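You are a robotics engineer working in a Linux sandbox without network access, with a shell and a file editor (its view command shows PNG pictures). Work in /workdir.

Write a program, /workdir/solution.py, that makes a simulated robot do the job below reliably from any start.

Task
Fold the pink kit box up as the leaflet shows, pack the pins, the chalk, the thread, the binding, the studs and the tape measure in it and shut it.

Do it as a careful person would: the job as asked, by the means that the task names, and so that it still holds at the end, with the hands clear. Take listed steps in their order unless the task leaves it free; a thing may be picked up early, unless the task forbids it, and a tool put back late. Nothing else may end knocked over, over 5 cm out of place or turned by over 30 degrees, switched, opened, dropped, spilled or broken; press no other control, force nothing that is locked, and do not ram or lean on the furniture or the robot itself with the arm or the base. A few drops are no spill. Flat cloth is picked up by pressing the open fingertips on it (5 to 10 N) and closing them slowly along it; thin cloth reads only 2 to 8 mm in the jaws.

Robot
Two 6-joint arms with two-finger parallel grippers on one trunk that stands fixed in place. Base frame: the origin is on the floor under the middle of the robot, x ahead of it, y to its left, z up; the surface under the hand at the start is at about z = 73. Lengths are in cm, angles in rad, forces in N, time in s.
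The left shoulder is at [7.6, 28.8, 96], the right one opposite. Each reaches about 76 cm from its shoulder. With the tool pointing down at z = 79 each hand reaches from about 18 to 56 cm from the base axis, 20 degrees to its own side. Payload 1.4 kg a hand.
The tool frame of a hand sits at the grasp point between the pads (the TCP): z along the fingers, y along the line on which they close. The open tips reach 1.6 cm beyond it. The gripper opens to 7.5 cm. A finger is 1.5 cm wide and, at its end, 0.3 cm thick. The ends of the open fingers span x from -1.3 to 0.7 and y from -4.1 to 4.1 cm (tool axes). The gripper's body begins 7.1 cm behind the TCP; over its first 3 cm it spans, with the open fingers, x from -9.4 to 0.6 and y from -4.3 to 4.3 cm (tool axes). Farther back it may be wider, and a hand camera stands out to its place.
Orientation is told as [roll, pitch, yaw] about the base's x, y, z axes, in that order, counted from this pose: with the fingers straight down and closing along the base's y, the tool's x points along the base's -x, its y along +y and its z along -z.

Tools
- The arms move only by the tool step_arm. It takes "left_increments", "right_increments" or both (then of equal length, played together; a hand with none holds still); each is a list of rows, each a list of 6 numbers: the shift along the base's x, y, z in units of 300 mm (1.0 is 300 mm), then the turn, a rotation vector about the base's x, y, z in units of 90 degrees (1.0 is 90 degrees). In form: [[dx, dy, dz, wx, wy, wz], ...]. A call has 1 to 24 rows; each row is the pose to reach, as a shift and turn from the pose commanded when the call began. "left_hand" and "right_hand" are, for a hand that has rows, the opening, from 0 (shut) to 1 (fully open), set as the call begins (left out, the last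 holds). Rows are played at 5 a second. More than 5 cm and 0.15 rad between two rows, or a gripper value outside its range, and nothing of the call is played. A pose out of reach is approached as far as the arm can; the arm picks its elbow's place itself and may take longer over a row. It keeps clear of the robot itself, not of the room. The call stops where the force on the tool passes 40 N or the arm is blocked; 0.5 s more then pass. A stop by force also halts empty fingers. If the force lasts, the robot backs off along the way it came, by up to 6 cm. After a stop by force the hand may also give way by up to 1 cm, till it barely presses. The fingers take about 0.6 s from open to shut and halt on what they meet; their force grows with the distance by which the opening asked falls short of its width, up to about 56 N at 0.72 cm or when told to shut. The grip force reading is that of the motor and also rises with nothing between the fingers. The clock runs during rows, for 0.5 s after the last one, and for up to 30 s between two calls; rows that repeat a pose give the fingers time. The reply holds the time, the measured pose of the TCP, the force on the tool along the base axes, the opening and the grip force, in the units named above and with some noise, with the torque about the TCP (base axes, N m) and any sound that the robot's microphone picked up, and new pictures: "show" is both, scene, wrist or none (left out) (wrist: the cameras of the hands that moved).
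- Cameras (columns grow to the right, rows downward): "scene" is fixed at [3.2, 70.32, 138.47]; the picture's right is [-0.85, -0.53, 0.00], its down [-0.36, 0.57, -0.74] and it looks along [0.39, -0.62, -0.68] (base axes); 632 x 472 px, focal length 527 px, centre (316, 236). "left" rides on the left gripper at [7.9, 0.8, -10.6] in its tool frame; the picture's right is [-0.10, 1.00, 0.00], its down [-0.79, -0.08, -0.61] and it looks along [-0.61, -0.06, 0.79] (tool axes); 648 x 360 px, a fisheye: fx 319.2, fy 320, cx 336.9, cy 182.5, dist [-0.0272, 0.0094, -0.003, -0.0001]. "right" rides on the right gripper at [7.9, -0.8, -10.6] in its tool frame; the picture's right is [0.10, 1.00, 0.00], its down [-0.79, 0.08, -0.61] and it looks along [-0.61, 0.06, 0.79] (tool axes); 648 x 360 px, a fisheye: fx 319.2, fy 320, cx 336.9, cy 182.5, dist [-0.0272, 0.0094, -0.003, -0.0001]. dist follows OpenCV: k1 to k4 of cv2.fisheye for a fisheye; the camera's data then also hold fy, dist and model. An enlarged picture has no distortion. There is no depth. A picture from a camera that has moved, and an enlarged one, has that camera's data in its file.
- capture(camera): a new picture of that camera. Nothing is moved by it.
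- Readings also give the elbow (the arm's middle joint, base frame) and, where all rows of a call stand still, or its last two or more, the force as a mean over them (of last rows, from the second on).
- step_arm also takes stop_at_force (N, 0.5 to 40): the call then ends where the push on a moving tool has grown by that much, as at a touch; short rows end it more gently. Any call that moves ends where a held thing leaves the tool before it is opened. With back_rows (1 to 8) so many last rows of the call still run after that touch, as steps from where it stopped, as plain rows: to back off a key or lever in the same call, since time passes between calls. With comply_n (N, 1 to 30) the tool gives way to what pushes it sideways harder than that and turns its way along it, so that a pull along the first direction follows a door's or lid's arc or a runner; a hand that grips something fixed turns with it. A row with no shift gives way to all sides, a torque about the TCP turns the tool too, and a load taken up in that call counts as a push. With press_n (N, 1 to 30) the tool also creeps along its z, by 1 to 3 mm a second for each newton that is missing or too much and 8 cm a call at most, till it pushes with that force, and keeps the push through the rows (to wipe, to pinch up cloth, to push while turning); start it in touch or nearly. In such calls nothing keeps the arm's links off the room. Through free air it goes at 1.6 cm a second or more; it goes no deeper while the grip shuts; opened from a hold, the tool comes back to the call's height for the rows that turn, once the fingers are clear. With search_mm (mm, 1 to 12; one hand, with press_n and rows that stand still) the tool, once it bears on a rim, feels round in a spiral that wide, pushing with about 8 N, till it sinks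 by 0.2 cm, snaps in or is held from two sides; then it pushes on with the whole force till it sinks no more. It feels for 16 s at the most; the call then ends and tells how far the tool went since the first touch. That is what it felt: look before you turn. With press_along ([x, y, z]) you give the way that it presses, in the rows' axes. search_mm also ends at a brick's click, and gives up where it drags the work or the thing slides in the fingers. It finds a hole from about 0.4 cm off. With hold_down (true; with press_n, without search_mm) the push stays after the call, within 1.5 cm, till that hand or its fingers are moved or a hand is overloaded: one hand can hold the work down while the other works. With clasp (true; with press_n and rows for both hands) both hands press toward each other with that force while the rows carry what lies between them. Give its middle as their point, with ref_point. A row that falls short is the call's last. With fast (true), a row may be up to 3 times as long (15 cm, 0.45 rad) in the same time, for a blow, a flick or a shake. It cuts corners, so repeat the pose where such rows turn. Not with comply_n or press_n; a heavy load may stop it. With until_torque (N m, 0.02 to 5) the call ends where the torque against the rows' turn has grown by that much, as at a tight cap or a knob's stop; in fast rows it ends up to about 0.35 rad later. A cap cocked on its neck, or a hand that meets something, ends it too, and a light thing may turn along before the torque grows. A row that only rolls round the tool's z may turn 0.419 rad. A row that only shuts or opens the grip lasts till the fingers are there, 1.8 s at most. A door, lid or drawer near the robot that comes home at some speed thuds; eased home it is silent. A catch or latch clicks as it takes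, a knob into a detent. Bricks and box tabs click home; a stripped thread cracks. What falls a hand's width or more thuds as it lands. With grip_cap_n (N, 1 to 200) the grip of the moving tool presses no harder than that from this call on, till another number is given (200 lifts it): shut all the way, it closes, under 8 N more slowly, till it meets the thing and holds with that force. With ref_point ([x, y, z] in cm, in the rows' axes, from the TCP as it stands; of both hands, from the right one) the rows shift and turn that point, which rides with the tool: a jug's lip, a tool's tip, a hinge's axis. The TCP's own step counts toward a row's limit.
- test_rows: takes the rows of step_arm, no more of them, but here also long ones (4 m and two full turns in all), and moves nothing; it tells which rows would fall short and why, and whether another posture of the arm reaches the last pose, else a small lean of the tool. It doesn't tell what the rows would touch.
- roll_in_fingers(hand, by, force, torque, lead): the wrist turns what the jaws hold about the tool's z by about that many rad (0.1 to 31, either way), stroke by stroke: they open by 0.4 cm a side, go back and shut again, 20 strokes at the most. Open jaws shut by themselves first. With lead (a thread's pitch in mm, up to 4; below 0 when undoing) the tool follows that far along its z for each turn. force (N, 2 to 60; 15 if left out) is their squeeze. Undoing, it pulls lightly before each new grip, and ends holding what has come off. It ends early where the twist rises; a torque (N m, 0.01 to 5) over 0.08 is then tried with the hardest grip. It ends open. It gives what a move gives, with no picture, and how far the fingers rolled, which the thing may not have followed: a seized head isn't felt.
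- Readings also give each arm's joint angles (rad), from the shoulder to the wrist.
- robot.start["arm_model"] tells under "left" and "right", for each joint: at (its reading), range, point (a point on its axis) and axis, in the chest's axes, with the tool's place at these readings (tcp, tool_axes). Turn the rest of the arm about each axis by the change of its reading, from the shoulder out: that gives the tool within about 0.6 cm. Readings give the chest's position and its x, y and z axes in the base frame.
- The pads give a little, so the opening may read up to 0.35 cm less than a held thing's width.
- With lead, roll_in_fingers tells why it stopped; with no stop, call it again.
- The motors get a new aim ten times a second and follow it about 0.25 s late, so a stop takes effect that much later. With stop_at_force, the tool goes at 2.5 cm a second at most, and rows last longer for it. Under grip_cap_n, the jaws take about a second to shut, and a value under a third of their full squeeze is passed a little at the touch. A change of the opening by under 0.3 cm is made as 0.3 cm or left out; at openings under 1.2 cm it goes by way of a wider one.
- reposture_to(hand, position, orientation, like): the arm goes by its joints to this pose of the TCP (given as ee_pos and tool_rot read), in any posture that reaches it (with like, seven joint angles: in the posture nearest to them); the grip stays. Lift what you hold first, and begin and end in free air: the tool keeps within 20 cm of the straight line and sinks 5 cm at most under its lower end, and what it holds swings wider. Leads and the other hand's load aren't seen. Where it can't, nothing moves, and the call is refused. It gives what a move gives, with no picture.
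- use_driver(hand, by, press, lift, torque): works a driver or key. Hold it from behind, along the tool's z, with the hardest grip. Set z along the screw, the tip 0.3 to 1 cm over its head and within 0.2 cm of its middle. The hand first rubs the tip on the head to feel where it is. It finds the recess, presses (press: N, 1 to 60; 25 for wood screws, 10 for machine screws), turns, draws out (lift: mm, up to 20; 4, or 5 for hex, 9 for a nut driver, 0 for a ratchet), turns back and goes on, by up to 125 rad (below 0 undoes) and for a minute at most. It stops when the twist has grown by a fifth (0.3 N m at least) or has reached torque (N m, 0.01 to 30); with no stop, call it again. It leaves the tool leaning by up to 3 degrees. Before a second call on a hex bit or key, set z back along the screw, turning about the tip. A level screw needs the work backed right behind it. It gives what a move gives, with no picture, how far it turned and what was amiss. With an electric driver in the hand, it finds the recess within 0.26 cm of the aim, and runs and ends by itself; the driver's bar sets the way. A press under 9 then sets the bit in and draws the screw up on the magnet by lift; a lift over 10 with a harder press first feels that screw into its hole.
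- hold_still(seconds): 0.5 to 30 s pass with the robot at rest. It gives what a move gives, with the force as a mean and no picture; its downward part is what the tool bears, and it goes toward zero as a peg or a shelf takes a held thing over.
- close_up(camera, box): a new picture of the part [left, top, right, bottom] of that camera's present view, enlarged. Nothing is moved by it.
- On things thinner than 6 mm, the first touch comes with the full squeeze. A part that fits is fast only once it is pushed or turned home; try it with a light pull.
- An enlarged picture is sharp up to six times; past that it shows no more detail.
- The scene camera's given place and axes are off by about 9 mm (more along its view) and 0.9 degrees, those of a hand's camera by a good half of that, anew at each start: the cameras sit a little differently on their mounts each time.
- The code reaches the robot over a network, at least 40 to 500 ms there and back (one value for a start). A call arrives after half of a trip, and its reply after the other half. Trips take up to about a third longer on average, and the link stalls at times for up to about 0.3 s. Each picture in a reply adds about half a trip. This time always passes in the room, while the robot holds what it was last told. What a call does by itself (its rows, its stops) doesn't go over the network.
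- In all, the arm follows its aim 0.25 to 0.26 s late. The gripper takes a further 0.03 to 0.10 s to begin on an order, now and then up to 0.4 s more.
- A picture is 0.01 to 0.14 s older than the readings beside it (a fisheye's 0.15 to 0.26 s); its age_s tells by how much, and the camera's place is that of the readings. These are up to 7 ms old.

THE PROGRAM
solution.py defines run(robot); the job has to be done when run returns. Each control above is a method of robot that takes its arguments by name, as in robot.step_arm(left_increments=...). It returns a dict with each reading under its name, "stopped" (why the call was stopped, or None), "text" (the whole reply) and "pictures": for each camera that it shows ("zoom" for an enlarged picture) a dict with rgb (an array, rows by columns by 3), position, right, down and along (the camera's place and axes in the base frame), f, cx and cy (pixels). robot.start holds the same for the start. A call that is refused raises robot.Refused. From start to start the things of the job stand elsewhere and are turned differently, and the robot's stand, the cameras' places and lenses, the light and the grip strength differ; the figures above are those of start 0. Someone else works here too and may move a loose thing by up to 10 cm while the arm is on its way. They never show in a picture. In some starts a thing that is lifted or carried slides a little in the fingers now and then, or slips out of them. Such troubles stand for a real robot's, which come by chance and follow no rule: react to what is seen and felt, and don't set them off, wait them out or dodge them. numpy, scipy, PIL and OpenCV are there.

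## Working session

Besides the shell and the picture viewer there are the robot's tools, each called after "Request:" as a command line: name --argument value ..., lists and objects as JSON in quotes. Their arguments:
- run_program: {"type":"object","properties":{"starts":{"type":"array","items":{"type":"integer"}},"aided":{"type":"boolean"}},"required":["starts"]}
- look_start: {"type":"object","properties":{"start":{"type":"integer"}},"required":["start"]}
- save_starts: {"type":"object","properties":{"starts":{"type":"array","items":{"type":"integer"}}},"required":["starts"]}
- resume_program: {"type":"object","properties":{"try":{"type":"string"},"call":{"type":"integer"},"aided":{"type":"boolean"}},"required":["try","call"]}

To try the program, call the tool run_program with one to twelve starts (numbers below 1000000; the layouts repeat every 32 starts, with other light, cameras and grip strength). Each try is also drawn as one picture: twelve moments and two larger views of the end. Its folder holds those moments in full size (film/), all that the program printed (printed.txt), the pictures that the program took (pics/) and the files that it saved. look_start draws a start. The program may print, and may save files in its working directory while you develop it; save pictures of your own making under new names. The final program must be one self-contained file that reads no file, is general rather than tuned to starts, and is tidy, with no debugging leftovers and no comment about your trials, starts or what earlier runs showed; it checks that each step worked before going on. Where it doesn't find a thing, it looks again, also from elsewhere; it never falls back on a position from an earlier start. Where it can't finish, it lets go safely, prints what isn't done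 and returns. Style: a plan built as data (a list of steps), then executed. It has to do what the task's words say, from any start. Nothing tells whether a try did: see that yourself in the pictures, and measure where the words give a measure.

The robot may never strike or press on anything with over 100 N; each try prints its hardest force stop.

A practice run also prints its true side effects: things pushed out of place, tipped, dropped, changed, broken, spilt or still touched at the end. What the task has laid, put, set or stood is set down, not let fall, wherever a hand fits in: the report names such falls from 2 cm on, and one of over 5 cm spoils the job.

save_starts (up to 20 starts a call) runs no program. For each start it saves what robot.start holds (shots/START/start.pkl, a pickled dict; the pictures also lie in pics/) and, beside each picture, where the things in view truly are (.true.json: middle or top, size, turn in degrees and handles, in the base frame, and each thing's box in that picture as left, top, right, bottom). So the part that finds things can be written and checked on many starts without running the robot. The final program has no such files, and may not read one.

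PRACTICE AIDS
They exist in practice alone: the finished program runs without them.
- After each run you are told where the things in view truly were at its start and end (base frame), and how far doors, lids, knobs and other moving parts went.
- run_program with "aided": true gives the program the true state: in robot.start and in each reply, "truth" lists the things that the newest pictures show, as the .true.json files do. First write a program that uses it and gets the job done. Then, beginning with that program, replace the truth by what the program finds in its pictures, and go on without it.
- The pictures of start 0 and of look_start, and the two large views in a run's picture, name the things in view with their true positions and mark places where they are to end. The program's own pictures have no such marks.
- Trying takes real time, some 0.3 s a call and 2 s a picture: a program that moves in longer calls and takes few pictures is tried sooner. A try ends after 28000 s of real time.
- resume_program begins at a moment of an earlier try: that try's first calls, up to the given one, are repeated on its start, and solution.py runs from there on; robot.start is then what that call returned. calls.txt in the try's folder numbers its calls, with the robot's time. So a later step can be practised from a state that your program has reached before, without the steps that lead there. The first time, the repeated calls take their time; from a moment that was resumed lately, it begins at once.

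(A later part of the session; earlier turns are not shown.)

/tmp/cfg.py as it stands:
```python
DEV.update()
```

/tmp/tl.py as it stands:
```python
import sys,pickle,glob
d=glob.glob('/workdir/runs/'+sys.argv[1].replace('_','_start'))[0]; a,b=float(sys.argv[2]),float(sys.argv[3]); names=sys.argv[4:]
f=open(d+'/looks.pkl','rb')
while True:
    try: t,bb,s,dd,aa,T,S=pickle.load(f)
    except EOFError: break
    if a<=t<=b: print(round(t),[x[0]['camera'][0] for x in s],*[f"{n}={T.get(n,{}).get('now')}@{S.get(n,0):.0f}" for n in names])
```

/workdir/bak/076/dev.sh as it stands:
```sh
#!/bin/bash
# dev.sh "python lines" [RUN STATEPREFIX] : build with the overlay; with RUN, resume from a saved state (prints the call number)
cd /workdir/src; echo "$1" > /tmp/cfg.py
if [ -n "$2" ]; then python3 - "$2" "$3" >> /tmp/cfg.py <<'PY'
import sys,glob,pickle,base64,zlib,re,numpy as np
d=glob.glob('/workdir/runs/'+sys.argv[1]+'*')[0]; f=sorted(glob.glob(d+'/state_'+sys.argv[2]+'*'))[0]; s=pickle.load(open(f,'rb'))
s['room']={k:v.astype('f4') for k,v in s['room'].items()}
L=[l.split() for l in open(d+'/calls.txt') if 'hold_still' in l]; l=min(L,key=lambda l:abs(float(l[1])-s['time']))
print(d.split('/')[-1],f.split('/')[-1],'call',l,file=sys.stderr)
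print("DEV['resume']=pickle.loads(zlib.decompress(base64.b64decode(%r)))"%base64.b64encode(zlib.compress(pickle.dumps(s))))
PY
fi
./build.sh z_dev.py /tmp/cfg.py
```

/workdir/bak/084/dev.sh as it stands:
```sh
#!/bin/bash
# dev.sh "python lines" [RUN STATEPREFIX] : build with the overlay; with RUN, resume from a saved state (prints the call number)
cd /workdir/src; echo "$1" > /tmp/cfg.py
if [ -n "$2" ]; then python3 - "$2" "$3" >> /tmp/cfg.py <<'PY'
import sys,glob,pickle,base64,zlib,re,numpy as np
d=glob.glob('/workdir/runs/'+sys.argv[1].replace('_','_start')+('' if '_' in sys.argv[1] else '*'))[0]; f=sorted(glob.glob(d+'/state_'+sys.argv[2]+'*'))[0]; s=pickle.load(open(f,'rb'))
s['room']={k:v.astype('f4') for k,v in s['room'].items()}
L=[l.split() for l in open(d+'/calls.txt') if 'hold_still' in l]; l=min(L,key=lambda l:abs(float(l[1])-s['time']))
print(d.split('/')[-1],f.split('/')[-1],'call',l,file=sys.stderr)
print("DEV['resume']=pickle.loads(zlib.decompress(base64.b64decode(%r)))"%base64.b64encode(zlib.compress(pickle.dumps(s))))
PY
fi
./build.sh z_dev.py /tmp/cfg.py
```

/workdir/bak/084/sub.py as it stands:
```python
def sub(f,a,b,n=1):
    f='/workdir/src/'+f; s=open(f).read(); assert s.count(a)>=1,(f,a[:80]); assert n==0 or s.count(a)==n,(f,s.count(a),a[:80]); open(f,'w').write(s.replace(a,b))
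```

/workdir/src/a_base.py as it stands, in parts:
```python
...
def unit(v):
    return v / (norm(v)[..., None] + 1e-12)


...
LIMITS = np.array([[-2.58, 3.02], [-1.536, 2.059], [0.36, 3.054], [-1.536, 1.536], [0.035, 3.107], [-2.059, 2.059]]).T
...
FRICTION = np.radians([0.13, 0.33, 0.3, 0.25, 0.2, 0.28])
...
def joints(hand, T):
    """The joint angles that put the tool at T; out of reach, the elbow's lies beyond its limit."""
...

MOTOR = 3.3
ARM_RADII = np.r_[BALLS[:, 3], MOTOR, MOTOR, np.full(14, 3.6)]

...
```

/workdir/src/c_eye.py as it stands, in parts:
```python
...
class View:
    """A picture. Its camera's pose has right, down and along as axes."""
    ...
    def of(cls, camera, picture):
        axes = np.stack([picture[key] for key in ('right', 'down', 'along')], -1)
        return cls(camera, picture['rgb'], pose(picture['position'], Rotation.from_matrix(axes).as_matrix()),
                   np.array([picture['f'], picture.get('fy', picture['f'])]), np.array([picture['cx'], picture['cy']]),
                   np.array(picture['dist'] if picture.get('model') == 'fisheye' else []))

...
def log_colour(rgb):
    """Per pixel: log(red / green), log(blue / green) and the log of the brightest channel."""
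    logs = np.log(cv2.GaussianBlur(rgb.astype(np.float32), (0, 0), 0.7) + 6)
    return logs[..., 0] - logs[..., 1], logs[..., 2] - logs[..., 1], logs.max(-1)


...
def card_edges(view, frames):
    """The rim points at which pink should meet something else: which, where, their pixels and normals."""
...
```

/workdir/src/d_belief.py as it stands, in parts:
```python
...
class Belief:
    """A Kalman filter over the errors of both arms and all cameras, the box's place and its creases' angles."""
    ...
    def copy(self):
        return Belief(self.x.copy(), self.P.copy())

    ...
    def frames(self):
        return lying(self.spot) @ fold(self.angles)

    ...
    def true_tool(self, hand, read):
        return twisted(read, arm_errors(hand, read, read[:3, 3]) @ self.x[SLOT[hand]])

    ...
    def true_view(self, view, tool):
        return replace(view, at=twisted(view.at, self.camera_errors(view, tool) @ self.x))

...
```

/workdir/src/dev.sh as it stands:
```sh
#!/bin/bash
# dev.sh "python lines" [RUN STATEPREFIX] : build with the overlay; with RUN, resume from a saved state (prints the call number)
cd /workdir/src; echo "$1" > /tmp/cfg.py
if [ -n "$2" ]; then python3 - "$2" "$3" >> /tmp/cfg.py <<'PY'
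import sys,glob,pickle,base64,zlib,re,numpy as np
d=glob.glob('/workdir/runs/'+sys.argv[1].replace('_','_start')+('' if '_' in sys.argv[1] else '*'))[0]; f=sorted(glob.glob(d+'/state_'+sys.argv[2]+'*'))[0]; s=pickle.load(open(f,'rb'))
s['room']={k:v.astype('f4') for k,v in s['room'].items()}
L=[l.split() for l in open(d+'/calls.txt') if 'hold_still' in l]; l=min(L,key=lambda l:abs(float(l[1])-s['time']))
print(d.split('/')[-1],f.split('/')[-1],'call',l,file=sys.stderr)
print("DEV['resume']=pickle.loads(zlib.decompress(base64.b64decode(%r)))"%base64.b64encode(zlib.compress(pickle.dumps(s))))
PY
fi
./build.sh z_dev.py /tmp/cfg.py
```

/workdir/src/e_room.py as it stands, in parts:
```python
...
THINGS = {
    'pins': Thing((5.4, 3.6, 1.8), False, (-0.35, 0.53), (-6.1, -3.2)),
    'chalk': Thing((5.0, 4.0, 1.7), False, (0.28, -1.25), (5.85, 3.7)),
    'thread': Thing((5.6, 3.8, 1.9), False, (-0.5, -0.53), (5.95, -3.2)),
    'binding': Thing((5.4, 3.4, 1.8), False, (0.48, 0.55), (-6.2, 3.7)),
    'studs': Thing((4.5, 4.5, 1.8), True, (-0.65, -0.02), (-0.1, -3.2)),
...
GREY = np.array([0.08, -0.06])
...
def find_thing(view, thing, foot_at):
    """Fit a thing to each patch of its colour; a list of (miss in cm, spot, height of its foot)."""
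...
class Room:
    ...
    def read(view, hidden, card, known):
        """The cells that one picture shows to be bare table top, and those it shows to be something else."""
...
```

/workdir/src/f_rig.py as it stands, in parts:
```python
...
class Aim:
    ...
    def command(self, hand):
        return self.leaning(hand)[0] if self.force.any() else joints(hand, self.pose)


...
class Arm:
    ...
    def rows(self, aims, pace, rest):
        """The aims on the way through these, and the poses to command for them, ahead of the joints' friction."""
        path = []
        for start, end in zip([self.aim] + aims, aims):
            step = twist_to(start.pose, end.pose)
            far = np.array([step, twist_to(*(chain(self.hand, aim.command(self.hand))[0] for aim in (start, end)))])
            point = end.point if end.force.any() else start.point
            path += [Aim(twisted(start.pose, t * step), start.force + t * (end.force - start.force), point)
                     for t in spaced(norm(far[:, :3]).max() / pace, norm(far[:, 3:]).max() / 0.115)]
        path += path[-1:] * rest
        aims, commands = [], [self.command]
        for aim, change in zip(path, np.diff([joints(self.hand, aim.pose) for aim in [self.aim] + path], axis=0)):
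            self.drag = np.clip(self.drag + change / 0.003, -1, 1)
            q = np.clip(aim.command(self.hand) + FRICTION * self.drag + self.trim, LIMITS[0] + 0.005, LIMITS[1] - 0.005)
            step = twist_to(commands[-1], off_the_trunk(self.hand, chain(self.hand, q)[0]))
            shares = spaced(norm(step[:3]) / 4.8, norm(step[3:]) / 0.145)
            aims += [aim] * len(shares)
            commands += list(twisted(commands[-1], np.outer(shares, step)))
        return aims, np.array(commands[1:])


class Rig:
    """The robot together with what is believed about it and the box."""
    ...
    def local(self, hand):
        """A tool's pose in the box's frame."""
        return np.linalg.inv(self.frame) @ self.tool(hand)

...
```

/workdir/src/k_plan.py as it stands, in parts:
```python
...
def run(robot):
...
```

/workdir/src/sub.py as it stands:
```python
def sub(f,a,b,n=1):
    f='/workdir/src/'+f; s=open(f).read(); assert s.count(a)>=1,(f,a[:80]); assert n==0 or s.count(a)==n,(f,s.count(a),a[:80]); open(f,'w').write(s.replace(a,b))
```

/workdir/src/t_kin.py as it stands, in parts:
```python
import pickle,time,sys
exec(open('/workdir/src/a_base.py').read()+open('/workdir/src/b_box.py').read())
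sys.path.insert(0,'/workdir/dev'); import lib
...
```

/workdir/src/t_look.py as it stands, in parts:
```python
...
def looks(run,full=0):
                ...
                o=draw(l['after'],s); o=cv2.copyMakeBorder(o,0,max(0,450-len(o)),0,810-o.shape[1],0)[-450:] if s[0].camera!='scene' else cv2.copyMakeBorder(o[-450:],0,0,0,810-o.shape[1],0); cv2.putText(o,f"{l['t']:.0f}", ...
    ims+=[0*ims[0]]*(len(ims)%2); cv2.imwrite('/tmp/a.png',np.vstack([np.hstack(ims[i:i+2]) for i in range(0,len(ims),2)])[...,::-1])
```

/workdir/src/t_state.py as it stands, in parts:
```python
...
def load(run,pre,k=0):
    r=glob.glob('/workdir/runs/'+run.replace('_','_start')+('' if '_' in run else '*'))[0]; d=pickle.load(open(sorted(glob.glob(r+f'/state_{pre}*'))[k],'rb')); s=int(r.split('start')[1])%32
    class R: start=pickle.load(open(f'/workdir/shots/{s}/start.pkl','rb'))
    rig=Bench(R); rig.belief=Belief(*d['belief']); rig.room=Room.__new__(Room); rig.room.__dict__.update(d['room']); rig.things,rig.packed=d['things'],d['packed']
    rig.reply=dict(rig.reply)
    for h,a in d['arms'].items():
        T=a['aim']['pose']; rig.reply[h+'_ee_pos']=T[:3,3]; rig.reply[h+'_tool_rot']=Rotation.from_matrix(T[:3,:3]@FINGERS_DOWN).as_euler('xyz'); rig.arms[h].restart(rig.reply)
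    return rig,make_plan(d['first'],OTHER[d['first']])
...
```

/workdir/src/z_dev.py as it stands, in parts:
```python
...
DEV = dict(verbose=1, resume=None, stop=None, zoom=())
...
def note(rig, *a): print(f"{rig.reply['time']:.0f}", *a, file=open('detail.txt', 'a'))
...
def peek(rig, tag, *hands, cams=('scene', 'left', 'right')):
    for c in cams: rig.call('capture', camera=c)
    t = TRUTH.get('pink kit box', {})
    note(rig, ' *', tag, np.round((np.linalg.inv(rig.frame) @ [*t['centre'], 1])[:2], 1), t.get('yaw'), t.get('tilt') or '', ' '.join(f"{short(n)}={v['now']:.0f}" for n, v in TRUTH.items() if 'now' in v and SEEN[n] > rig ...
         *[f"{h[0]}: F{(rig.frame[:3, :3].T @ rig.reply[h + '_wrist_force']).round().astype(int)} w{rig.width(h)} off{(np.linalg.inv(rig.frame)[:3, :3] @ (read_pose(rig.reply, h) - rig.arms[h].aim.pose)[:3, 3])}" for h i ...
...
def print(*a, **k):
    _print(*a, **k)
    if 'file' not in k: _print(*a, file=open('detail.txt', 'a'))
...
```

```bash
cd /workdir; cat > lk <<'E'
#!/usr/bin/env python3
# lk RUN t... : tile the pictures of the looks nearest these times, with the believed card drawn in
exec(open('/workdir/src/t_state.py').read())
d=glob.glob('/workdir/runs/'+sys.argv[1].replace('_','_start'))[0]; f=open(d+'/looks.pkl','rb'); L=[]
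while True:
    try: L.append(pickle.load(f))
    except EOFError: break
ims=[]
for a in sys.argv[2:]:
    t,b,s,dd,aa,T,S=min(L,key=lambda l:abs(l[0]-float(a))); B=Belief(*aa)
    for v,tool,h in s:
        v=View(**{**v,'rgb':cv2.imdecode(v['rgb'],1)}); i=np.ascontiguousarray(v.rgb[...,::-1])
        for p in card_edges(B.true_view(v,tool),B.frames())[2]: cv2.circle(i,tuple(int(x) for x in p),1,(0,255,0),-1)
        i=cv2.resize(i,(648,int(648*len(i)/i.shape[1]))); i=i[:360] if len(i)<=360 else cv2.copyMakeBorder(cv2.resize(i,(482,360)),0,0,0,166,0); cv2.putText(i,f'{t:.0f} {v.camera}',(5,20),0,.6,(0,255,0),2); ims.append(i)
ims+=[0*ims[0]]*(len(ims)%2); cv2.imwrite('/tmp/a.png',np.vstack([np.hstack(ims[i:i+2]) for i in range(0,len(ims),2)]))
E
chmod +x lk; ./lk 084_67 895 915 923
```

```text
(no output)
```

View /tmp/a.png

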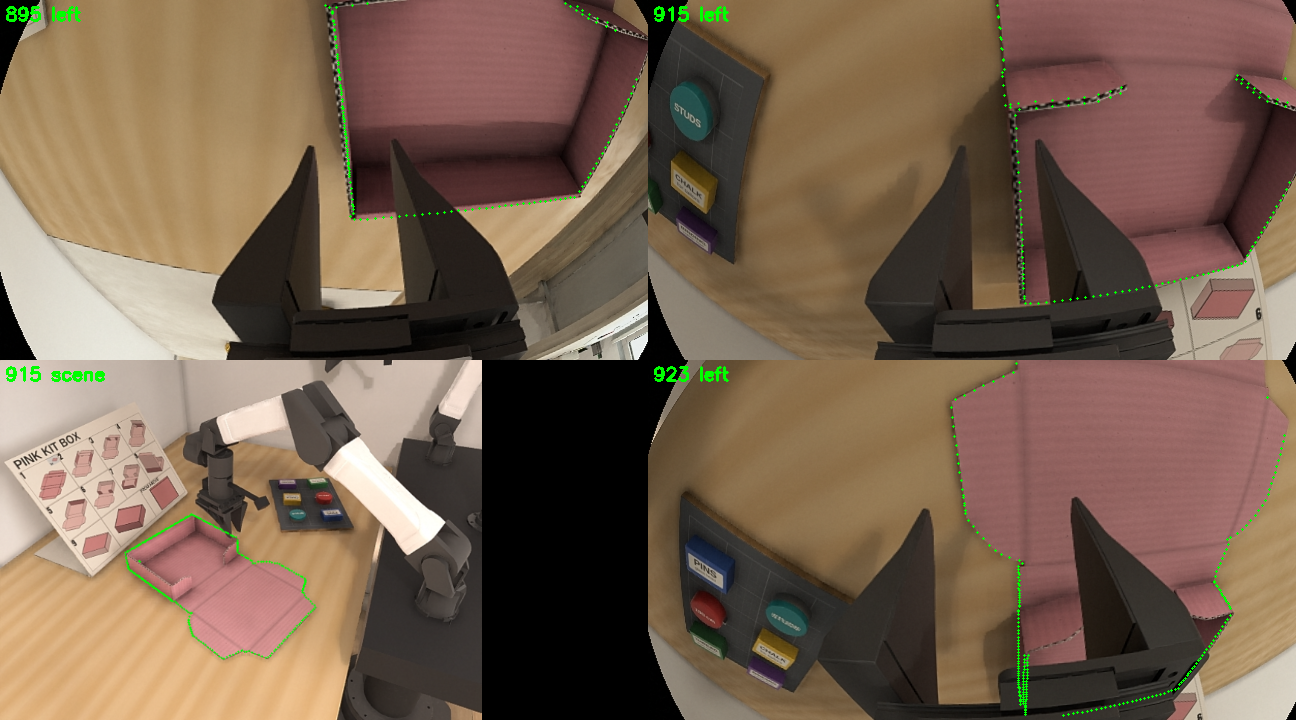

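```bash
cd /workdir; cat > /tmp/x.py <<'E'
DEV.update(once=1)
_play=Rig.play
def dev_play(self, arm, path, commands, options):
    I=np.linalg.inv(self.frame)
    note(self,'tool',self.local(arm.hand)[:3,3],'cmd',(I@self.belief.true_tool(arm.hand,arm.command))[:3,3],options)
    for c in commands[::2]: T=I@self.belief.true_tool(arm.hand,c); note(self,T[:3,3],T[:3,2]*10,joints(arm.hand,c)*10)
    r=_play(self,arm,path,commands,options); peek(self,'after','left'); raise Stop
Rig.play=dev_play
E
src/dev.sh "$(cat /tmp/x.py)" 084_67 11_0916
```

```text
2447 ../solution.py084_start67 state_11_0916.4.pkl call ['369', '916.4', 's', 'hold_still']
```

Request:
resume_program --try "084_start67" --call 369 --aided true

```text
start 67: the program ran to its end; ended at 925 s after 6 calls; force stops 0; side effects: none; picture: runs/086_start67/film.png
truly, at the start (base frame, cm): pink kit box middle [35.7, 22.5, 73.1], turned -50.0 degrees; pins middle [30.2, -7.4, 74.8], turned 30.0 degrees; pink kit box inside top [35.9, 22.6, 73.3], turned -50.0 degrees; chalk middle [42.8, -11.2, 74.7], turned 20.0 degrees; thread middle [38.2, -23.5, 74.8], turned 34.0 degrees; binding middle [46.8, -19.2, 74.8], turned 23.0 degrees; studs middle [38.8, -3.1, 74.8], turned 26.0 degrees; tape measure middle [34.4, -15.3, 74.8], turned 26.0 degrees; pink kit box front wall middle [27.6, 15.7, 73.1], turned to -0.0 degrees (shut 90.0, open 0.0); pink kit box right side middle [44.1, 12.5, 73.1], turned to 0.0 degrees (shut 90.0, open 0.0); pink kit box wall top middle [25.5, 14.0, 73.1], turned to -0.0 degrees (shut 90.0, open 0.0); pink kit box right front ear middle [35.8, 5.6, 73.1], turned to -0.0 degrees (shut 90.0, open 0.0); pink kit box inner wall middle [23.4, 12.3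, 73.1], turned to -0.0 degrees (shut 90.0, open 0.0); pink kit box back wall middle [43.9, 29.3, 73.1], turned to -0.0 degrees (shut 90.0, open 0.0); pink kit box right back ear middle [52.2, 19.2, 73.1], turned to 0.0 degrees (shut 90.0, open 0.0); pink kit box left side middle [27.4, 32.6, 73.1], turned to 0.0 degrees (shut 90.0, open 0.0)
truly, at the end (base frame, cm): pink kit box middle [59.0, 24.2, 73.1], turned 71.0 degrees; pins middle [30.2, -7.4, 74.8], turned 30.0 degrees; pink kit box inside top [58.9, 24.2, 73.3], turned 71.0 degrees; chalk middle [42.8, -11.2, 74.7], turned 20.0 degrees; thread middle [38.2, -23.5, 74.8], turned 34.0 degrees; binding middle [46.8, -19.2, 74.8], turned 23.0 degrees; studs middle [38.8, -3.1, 74.8], turned 26.0 degrees; tape measure middle [34.4, -15.3, 74.8], turned 26.0 degrees; pink kit box left lid wing middle [35.3, 19.5, 73.2], turned to 0.2 degrees (shut 90.0, open 0.0); pink kit box left back ear middle [48.2, 19.3, 75.5], turned to 71.0 degrees (shut 90.0, open 0.0); pink kit box lid middle [39.5, 30.8, 73.1], turned to -0.0 degrees (shut 90.0, open 0.0); pink kit box lid flap middle [30.4, 33.9, 73.2], turned to 0.1 degrees (shut 90.0, open 0.0); pink kit box back wall middle [49.0, 27.6, 73.1], turned to 0.0 degrees (shut 90.0, open 0.0); pink kit box left side middle [55.6, 14.1, 75.6], turned to 90.1 degrees (shut 90.0, open 0.0); pink kit box right back ear middle [54.2, 34.2, 75.5], turned to 90.0 degrees (shut 90.0, open 0.0); pink kit box right lid wing middle [43.1, 42.3, 73.2], turned to 0.3 degrees (shut 90.0, open 0.0)
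truly, parts that move: pink kit box front wall turns from 90 (shut) to 0 (open) degrees: -0 at the start, -0.2 to 90.7 on the way, 89.5 at the end; pink kit box right side turns from 90 (shut) to 0 (open) degrees: 0 at the start, 0 to 144.4 on the way, 90.2 at the end; pink kit box wall top turns from 90 (shut) to 0 (open) degrees: -0 at the start, -0.8 to 81 on the way, 79.3 at the end; pink kit box right front ear turns from 90 (shut) to 0 (open) degrees: -0 at the start, -19.2 to 154.8 on the way, 89.6 at the end; pink kit box inner wall turns from 90 (shut) to 0 (open) degrees: -0 at the start, -0 to 125.8 on the way, 99.7 at the end; pink kit box back wall turns from 90 (shut) to 0 (open) degrees: -0 at the start, -2.1 to 0.4 on the way, 0 at the end; pink kit box right back ear turns from 90 (shut) to 0 (open) degrees: 0 at the start, -19.5 to 154.5 on the way, 90 at the end; pink kit box left side turns from 90 (shut) to 0 (open) degrees: 0 at the start, 0 to 143.1 on the way, 90.1 at the end
stopped
cpu 1
```

```bash
cd /workdir; W=250 ./det 086_67
```

```text
918 == 11 lifting the left wing ([-10.2, 22.0], -1, 0) 2.0
918 tool [-11.3 5.7 6.4] cmd [-11.4 5.4 7.3] {'left_hand': 0.8426666666666668}
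918 [-11.4 7.1 5.9] [-0. 0.5 -10. ] [3.3 13.7 3.6 15. 15.8 -0.6]
918 [-11.4 7.7 6.5] [-0.1 0.7 -10. ] [3.2 13.6 3.6 15.3 15.8 -0.6]
918 [-11.5 7.2 8. ] [-0. 0.3 -10. ] [3.3 13.3 3.6 15.3 15.8 -0.5]
918 [-11.6 7.1 11.5] [0.1 -0.2 -10. ] [3.3 11.6 5.5 14.6 15.9 -0.4]
918 [-11.7 8.4 12. ] [0.1 -0.2 -10. ] [3.4 10.4 7.6 13.6 16. -0.3]
918 [-11.8 10. 12.4] [0.2 -0.2 -10. ] [3.4 9.4 9.4 12.9 16. -0.3]
918 [-11.9 11.7 12.7] [0.2 -0.2 -10. ] [3.4 8.4 11. 12.3 16.1 -0.2]
918 [-11.9 13.7 12.9] [0.3 -0.1 -10. ] [3.5 7.5 12.6 11.7 16.1 -0.1]
918 [-12. 15.8 13. ] [0.3 -0.1 -10. ] [3.5 6.6 14.1 11.1 16.2 -0.1]
918 [-12. 18.1 12.9] [0.4 -0.1 -10. ] [3.6 5.8 15.5 10.5 16.2 -0. ]
918 [-12. 20.6 12.7] [0.4 -0.1 -10. ] [3.6 4.9 17. 10. 16.3 0.1]
918 [-12. 22. 10.9] [0.5 0. -10. ] [3.6 4.8 17.9 9.2 16.3 0.1]
918 [-12. 22. 8.2] [0.5 0. -10. ] [3.7 5.3 18.4 8.3 16.3 0.1]
924 * after [0.4 1.2] 71.0 bw=0 rbe=90 ls=90 lbe=71 l=-0 lw=0 rw=0 lf=0 l: F[1 5 -1] w6.34 off[-0.1 1. -0.6]
stopped
cpu 1
```

```bash
cd /workdir/src; python3 - <<'E'
exec(open('sub.py').read())
sub('a_base.py','''MOTOR = 3.3
''','''def within_limits(q):
    """Joint angles that the arm can take; an elbow that is too straight bends without tilting the hand."""
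    q = q + max(0, LIMITS[0, 2] + 0.005 - q[2]) * np.array([0, -0.5, 1, -0.5, 0, 0])
    return np.clip(q, LIMITS[0] + 0.005, LIMITS[1] - 0.005)


MOTOR = 3.3
''')
sub('f_rig.py',"q = np.clip(aim.command(self.hand) + FRICTION * self.drag + self.trim, LIMITS[0] + 0.005, LIMITS[1] - 0.005)","q = within_limits(aim.command(self.hand) + FRICTION * self.drag + self.trim)")
E
cd ..
./det 084_42 -s | tr ';' '\n' | tail -22 | tr '\n' ';'; echo; ./det 084_42 1500 1800 | cut -c1-150 | tail -40; ./det 084_44
```

```text
 1127 13 lifting right wing 1.6; 1155 14 folding right wing 1.2; 1212 slide ('right side', -20) [61.1 27.5 -283.5] [35.1 9.5 -349.5]; 1251 15 lifting lid flap 2.0; 1282 15 lifting lid flap 2.0; 1309 16 folding lid flap 2.0; 1361 17 packing pins ('right', (0, 180, -7)) 2.0; While packing pins: pins lay elsewhere; 1440 17 packing pins ('right', (0, 180, -13)) 2.0; 1477 18 packing chalk ('right', (-24, 0, 0)) 2.0; While packing chalk: chalk is not to be made out from above; 1618 18 packing chalk ('right', (-24, 0, 0)) 2.0; While packing chalk: chalk is not to be made out from above; 1768 18 packing chalk ('right', (-24, 0, 0)) 2.0; While packing chalk: chalk is not to be made out from above; 1917 18 packing chalk ('right', (-24, 0, 0)) 2.0; While packing chalk: chalk is not to be made out from above; 2065 18 packing chalk ('right', (-24, 0, 0)) 2.0; While packing chalk: chalk is not to be made out from above; 2214 18 packing chalk ('right', (-24, 0, 0)) 2.0; While packing chalk: chalk is not to be made out from above; ;
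1507 thing chalk False [0.83] [1.5 0.4 -0.6] 
1521 thing chalk True [0.06, 0.07] [1.5 0.3 -0.6] 
1534 thing chalk False [0.85] [1.5 0.3 -0.6] 
1548 thing chalk True [0.06, 0.08] [1.5 0.4 -0.7] 
While packing the chalk: the chalk is not to be made out from above
1613 see llrr 0.84 (36,9,11) e[1.1 0.4 1.1] lf=52/58?
1618 == 18 packing the chalk ('right', (-24, 0, 0)) 2.0
1630 thing chalk False [0.81] [1.5 0.4 -0.7] 
1644 thing chalk True [0.06, 0.06] [1.5 0.3 0.9] 
1656 thing chalk False [0.88] [1.5 0.3 0.9] 
1670 thing chalk True [0.06, 0.08] [1.5 0.3 -1. ] 
1683 thing chalk False [0.84] [1.5 0.3 -1. ] 
1697 thing chalk True [0.05, 0.08] [1.5 0.3 -0.7] 
While packing the chalk: the chalk is not to be made out from above
1762 see llrr 0.86 (36,9,11) e[1.1 0.4 1.2]
1768 == 18 packing the chalk ('right', (-24, 0, 0)) 2.0
1779 thing chalk False [0.84] [1.5 0.3 -0.7] 
1793 thing chalk True [0.06, 0.06] [1.5 0.3 -0.7] 
0 see slr 0.95 (43,24,12) e[0.2 0. 1.1]
15 see s 0.96 (43,24,12) e[0.1 0. 1.1]
26 see r 0.78 (43,24,12) e[0. -0.1 1. ]
32 see r 0.76 (43,24,12) e[0.1 -0.2 0.8]
40 see r 0.85 (43,24,12) e[0. -0.1 0.7]
47 see r 0.91 (43,24,12) e[0.2 0. 0.7]
Not done: everything (no free way for the right arm)
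cpu 13
```

```bash
cd /workdir; awk '$2>1483 && $2<1525' runs/084_start42/calls.txt; ls runs/084_start42/pics | wc -l; ls runs/084_start42/pics | sed -n '1,6p;$p'; python3 - <<'E'
import json,glob
for f in sorted(glob.glob('/workdir/runs/084_start42/pics/*right.json'))[:2]: print(f,json.load(open(f)).keys())
E
```

```text
515 1488.0 s step_arm
516 1493.8 s step_arm
517 1494.2 s capture
518 1495.0 s capture
519 1501.5 s step_arm
520 1506.8 s step_arm
521 1507.3 s capture
522 1513.8 s step_arm
523 1519.5 s step_arm
524 1520.7 s step_arm
525 1521.1 s capture
526 1521.8 s capture
368
000_left.json
000_left.png
000_right.json
000_right.png
000_scene.json
000_scene.png
818_right.png
/workdir/runs/084_start42/pics/000_right.json dict_keys(['position', 'right', 'down', 'along', 'f', 'cx', 'cy', 'fy', 'dist', 'model', 'age_s'])
/workdir/runs/084_start42/pics/002_right.json dict_keys(['position', 'right', 'down', 'along', 'f', 'cx', 'cy', 'fy', 'dist', 'model', 'age_s'])
```

```bash
cd /workdir; ./pv 084_42 518 522 526 514 2>&1; ls runs/084_start42/pics | grep -E "^(51|52).*png" | tr '\n' ' '
```

```text
Traceback (most recent call last):
  File "/workdir/./pv", line 9, in <module>
    ims+=[0*ims[0]]*(len(ims)%2); cv2.imwrite('/tmp/a.png',np.vstack([np.hstack(ims[i:i+2]) for i in range(0,len(ims),2)]))
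            ~~~^^^
IndexError: list index out of range
519_left.png 520_scene.png 525_right.png 
```

```bash
cd /workdir; cat > pt <<'E'
#!/usr/bin/env python3
# pt RUN t... : tile the captures nearest these robot times (whole runs only)
import sys,glob,subprocess,os
d=glob.glob('/workdir/runs/'+sys.argv[1].replace('_','_start'))[0]
T=[float(l.split()[1]) for l in open(d+'/calls.txt') if 'capture' in l or 'close_up' in l]; F=[f for f in sorted(glob.glob(d+'/pics/*.png'),key=lambda f:int(f.split('/')[-1].split('_')[0])) if '/000_' not in f]
T=T[-len(F):]; c=[F[min(range(len(T)),key=lambda k:abs(T[k]-float(a)))] for a in sys.argv[2:]]; print(len(T),len(F),[f.split('/')[-1] for f in c]); subprocess.run(['/workdir/pz',*c])
E
chmod +x pt; ./pt 084_42 1507.3 1521.1; cat src/c_eye.py | head -70
```

```text
181 181 ['570_right.png', '574_right.png']

# ---------------------------------------------------------------- pictures

@dataclass(frozen=True)
class View:
    """A picture. Its camera's pose has right, down and along as axes."""
    camera: str
    rgb: np.ndarray
    at: np.ndarray
    focal: np.ndarray
    centre: np.ndarray
    fisheye: np.ndarray

    @classmethod
    def of(cls, camera, picture):
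        axes = np.stack([picture[key] for key in ('right', 'down', 'along')], -1)
        return cls(camera, picture['rgb'], pose(picture['position'], Rotation.from_matrix(axes).as_matrix()),
                   np.array([picture['f'], picture.get('fy', picture['f'])]), np.array([picture['cx'], picture['cy']]),
                   np.array(picture['dist'] if picture.get('model') == 'fisheye' else []))

    @property
    def origin(self):
        return self.at[:3, 3]

    def project(self, points):
        local = (points - self.origin) @ self.at[:3, :3]
        if len(self.fisheye):
            radius = norm(local[..., :2]) + 1e-9
            angle = np.arctan2(radius, local[..., 2])
            scale = np.where(angle < 1.02, angle * np.polyval([*self.fisheye[::-1], 1], angle ** 2), 10) / radius
        else:
            scale = 1 / np.maximum(local[..., 2], 1e-3)
        return self.centre + self.focal * local[..., :2] * scale[..., None]

    def shows(self, pixels):
        return ((pixels > 3) & (pixels < np.array(self.rgb.shape[1::-1]) - 4)).all(-1)

    def slopes(self, points, normals):
        """How fast the points' pixels move along the normals when the points move."""
        moved = self.project(points[:, None] + 0.01 * np.eye(3)) - self.project(points)[:, None]
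        return dot(moved, normals[:, None]) / 0.01

    def normals(self, points, along, toward):
        """The pixels of points on edges, and the edges' normals in the picture, on the side of toward."""
        pixels = self.project(points)
        normals = unit(self.project(points + 0.05 * along) - pixels)[:, ::-1] * (1, -1)
        return pixels, normals * np.sign(dot(self.project(points + 0.05 * toward) - pixels, normals))[:, None]

    def cover(self, middles, radii):
        """A mask of the pixels that these balls cover."""
        mask = np.zeros(self.rgb.shape[:2], np.uint8)
        for pixel, middle, radius in zip(self.project(middles), middles, radii):
            if abs(pixel).max() < 3000:
                size = self.focal[0] * radius / max(norm(middle - self.origin), radius)
                cv2.circle(mask, tuple(int(v) for v in pixel), int(size), 1, -1)
        return mask > 0

    def silhouette(self, frames):
        """A mask of the pixels that the card covers."""
        mask, pixels = np.zeros(self.rgb.shape[:2], np.uint8), self.project(rim_points(frames)).clip(-5000, 5000)
        for panel in range(len(PANELS)):
            cv2.fillPoly(mask, [pixels[RIM_PANEL == panel][::2].round().astype(np.int32)], 1)
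        return mask > 0

    def fingers(self, tool, width):
        """A mask of the pixels that the fingers of the camera's own hand cover."""
        mask = np.zeros(self.rgb.shape[:2], np.uint8)
        slices = self.project(carried(tool, [finger_slice(height, width) for height in np.linspace(0, 6.6, 7)]))
        for finger in np.concatenate([slices[:-1], slices[1:]], 2).reshape(-1, 8, 2):
            cv2.fillConvexPoly(mask, cv2.convexHull(finger.astype(np.int32)), 1)
```

View /tmp/a.png

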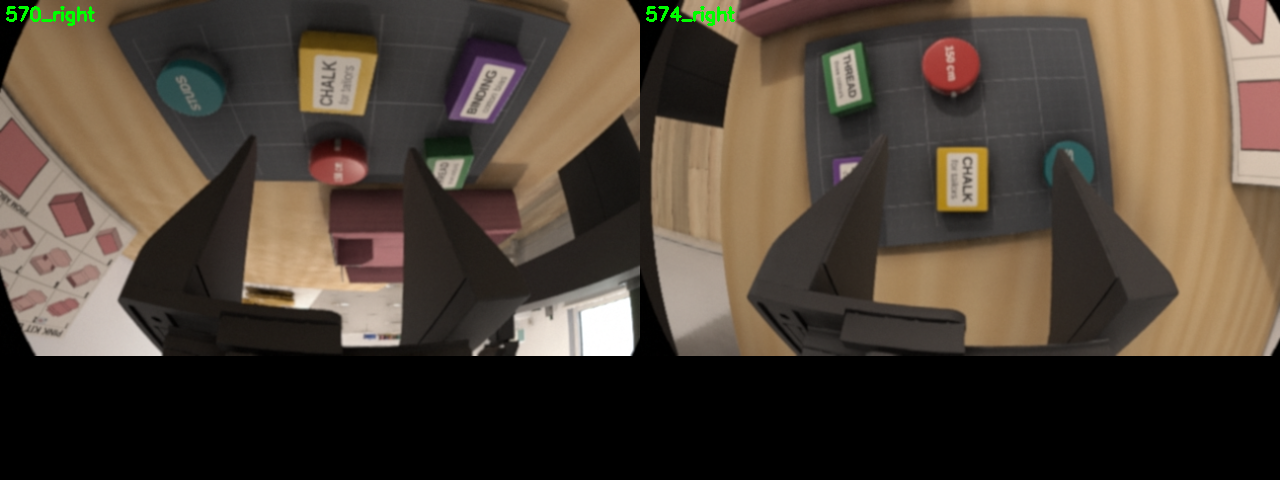

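```bash
cd /workdir; cat > /tmp/f2.py <<'E'
exec(open('/workdir/src/t_state.py').read())
import json
rig,plan=load('084_42','18')
def pic(f):
    j=json.load(open(f[:-3]+'json')); j['rgb']=cv2.imread(f)[...,::-1].copy(); return View.of(f.split('_')[-1][:-4],j)
v=pic('/workdir/runs/084_start42/pics/570_right.png'); thing=THINGS['chalk']
*colours, bright = log_colour(v.rgb)
colours, hue = np.stack(colours, -1) - GREY, thing.colour - GREY
strength, aside = colours @ hue / (hue @ hue), abs(colours @ (unit(hue)[::-1] * (1, -1)))
shaded_pink = (colours[..., 0] > 0.3) & (abs(colours[..., 1]) < 0.2) & ((colours[..., 0] < 0.75) | (bright < 4.2))
m1 = ndimage.binary_opening((strength > 0.62) & (aside < 0.17) & ~shaded_pink, np.ones((2, 2)))
m2 = ndimage.binary_dilation(m1, iterations=12, mask=(strength > 0.48) & (aside < 0.24) & ~shaded_pink)
im=v.rgb.copy(); im[m2]=(0,0,255); im[m1]=(0,255,0); cv2.imwrite('/tmp/a.png',cv2.resize(np.hstack([v.rgb,im])[...,::-1],None,fx=1.2,fy=1.2))
print(find_thing(v,thing,rig.foot_at))
for p in ((345,40),(310,80),(370,80),(340,110),(120,120),(300,200),(560,60)): print(p,strength[p[1],p[0]].round(2),aside[p[1],p[0]].round(2),v.rgb[p[1],p[0]])
E
python3 /tmp/f2.py; sed -n 70,130p src/c_eye.py
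```

```text
[(np.float64(0.8445627019698283), array([ 48.14, -16.38,  96.29]), 0.9)]
(345, 40) 0.91 0.0 [71 54 13]
(310, 80) 0.56 0.03 [168 134  62]
(370, 80) 0.46 0.03 [172 139  73]
(340, 110) 0.14 0.01 [185 164 131]
(120, 120) 0.23 0.09 [147 117  84]
(300, 200) 0.23 0.09 [169 136  98]
(560, 60) 0.16 0.08 [111  91  71]
            cv2.fillConvexPoly(mask, cv2.convexHull(finger.astype(np.int32)), 1)
        return cv2.dilate(mask, np.ones((9, 9))) > 0


def sample(image, pixels):
    return ndimage.map_coordinates(image, [pixels[..., 1], pixels[..., 0]], order=1, cval=np.nan)


def log_colour(rgb):
    """Per pixel: log(red / green), log(blue / green) and the log of the brightest channel."""
    logs = np.log(cv2.GaussianBlur(rgb.astype(np.float32), (0, 0), 0.7) + 6)
    return logs[..., 0] - logs[..., 1], logs[..., 2] - logs[..., 1], logs.max(-1)


def pinkness(rgb):
    """1 on the card's printed faces, 0 on other things, and NaN on the dark gripper and board."""
    red, blue, bright = log_colour(rgb)
    card = (red > 0.26) & (red < 0.7) & (abs(blue) < 0.14) & (bright > 4.6)
    red0, blue0 = (min(np.median(red[card]), 0.45), np.median(blue[card])) if card.sum() > 800 else (0.38, -0.01)
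    red, blue = red - red0, blue - blue0
    pink = np.clip(np.minimum.reduce([1 + red / 0.28, 1 + blue / 0.32, (0.85 - red) / 0.3, (0.5 - blue) / 0.3]), 0, 1)
    dark = ndimage.binary_opening((bright < 4.65) & (pink < 0.5) & (blue > -0.2), np.ones((9, 9)))
    return np.where(ndimage.binary_dilation(dark, np.ones((7, 7))), np.nan, pink).astype(np.float32)


def find_falls(image, pixels, normals, reach):
    """Along each normal, within its reach: where the image falls, whether it does, and whether that is in view."""
    steps = np.arange(-np.ceil(reach.max(initial=1)) - 2, np.ceil(reach.max(initial=1)) + 2.1, 0.5)
    lines = pixels[:, None] + normals[:, None] * steps[:, None]
    values = np.mean([sample(image, lines + k * normals[:, None, ::-1] * (1, -1)) for k in (-2, 0, 2)], 0)
    windows = np.lib.stride_tricks.sliding_window_view(values, 9, 1)
    falls = windows[..., :3].mean(-1) - windows[..., -3:].mean(-1)
    in_view = np.isfinite(falls[:, falls.shape[1] // 2])
    away = abs(steps[4:-4]) / reach[:, None]
    falls = np.where(away <= 1, np.nan_to_num(falls), 0)
    rows, best = np.arange(len(pixels)), (falls * (1 - 0.4 * away ** 2)).argmax(1)
    window = np.nan_to_num(windows[rows, best])
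    high, low = window[:, :2].mean(1, keepdims=True), window[:, -2:].mean(1, keepdims=True)
    offsets = steps[best] - 0.25 + 0.5 * np.clip((window - low) / (high - low + 1e-6), 0, 1).sum(1)
    return offsets, falls[rows, best] > 0.4, in_view


def card_edges(view, frames):
    """The rim points at which pink should meet something else: which, where, their pixels and normals."""
    chosen = np.flatnonzero(view.shows(view.project(rim_points(frames))))
    points = rim_points(frames, chosen)
    along = dot(frames[RIM_PANEL[chosen], :3, :3], RIMS[chosen, None, 4:])
    rays = unit(points - view.origin)
    across = np.cross(rays, along)
    beside = rays + np.array([0.4, 2, -0.4, -2])[:, None, None] * unit(across) / view.focal[0]
    pink = hits_pink(frames, view.origin, beside.reshape(-1, 3)).reshape(4, -1)
    keep = (pink[0] == pink[1]) & (pink[2] == pink[3]) & (pink[0] != pink[2]) & (norm(across) > 0.25)
    outward = unit(across) * np.where(pink[0], -1, 1)[:, None]
    return (chosen[keep], points[keep], *view.normals(points[keep], along[keep], outward[keep]))
```

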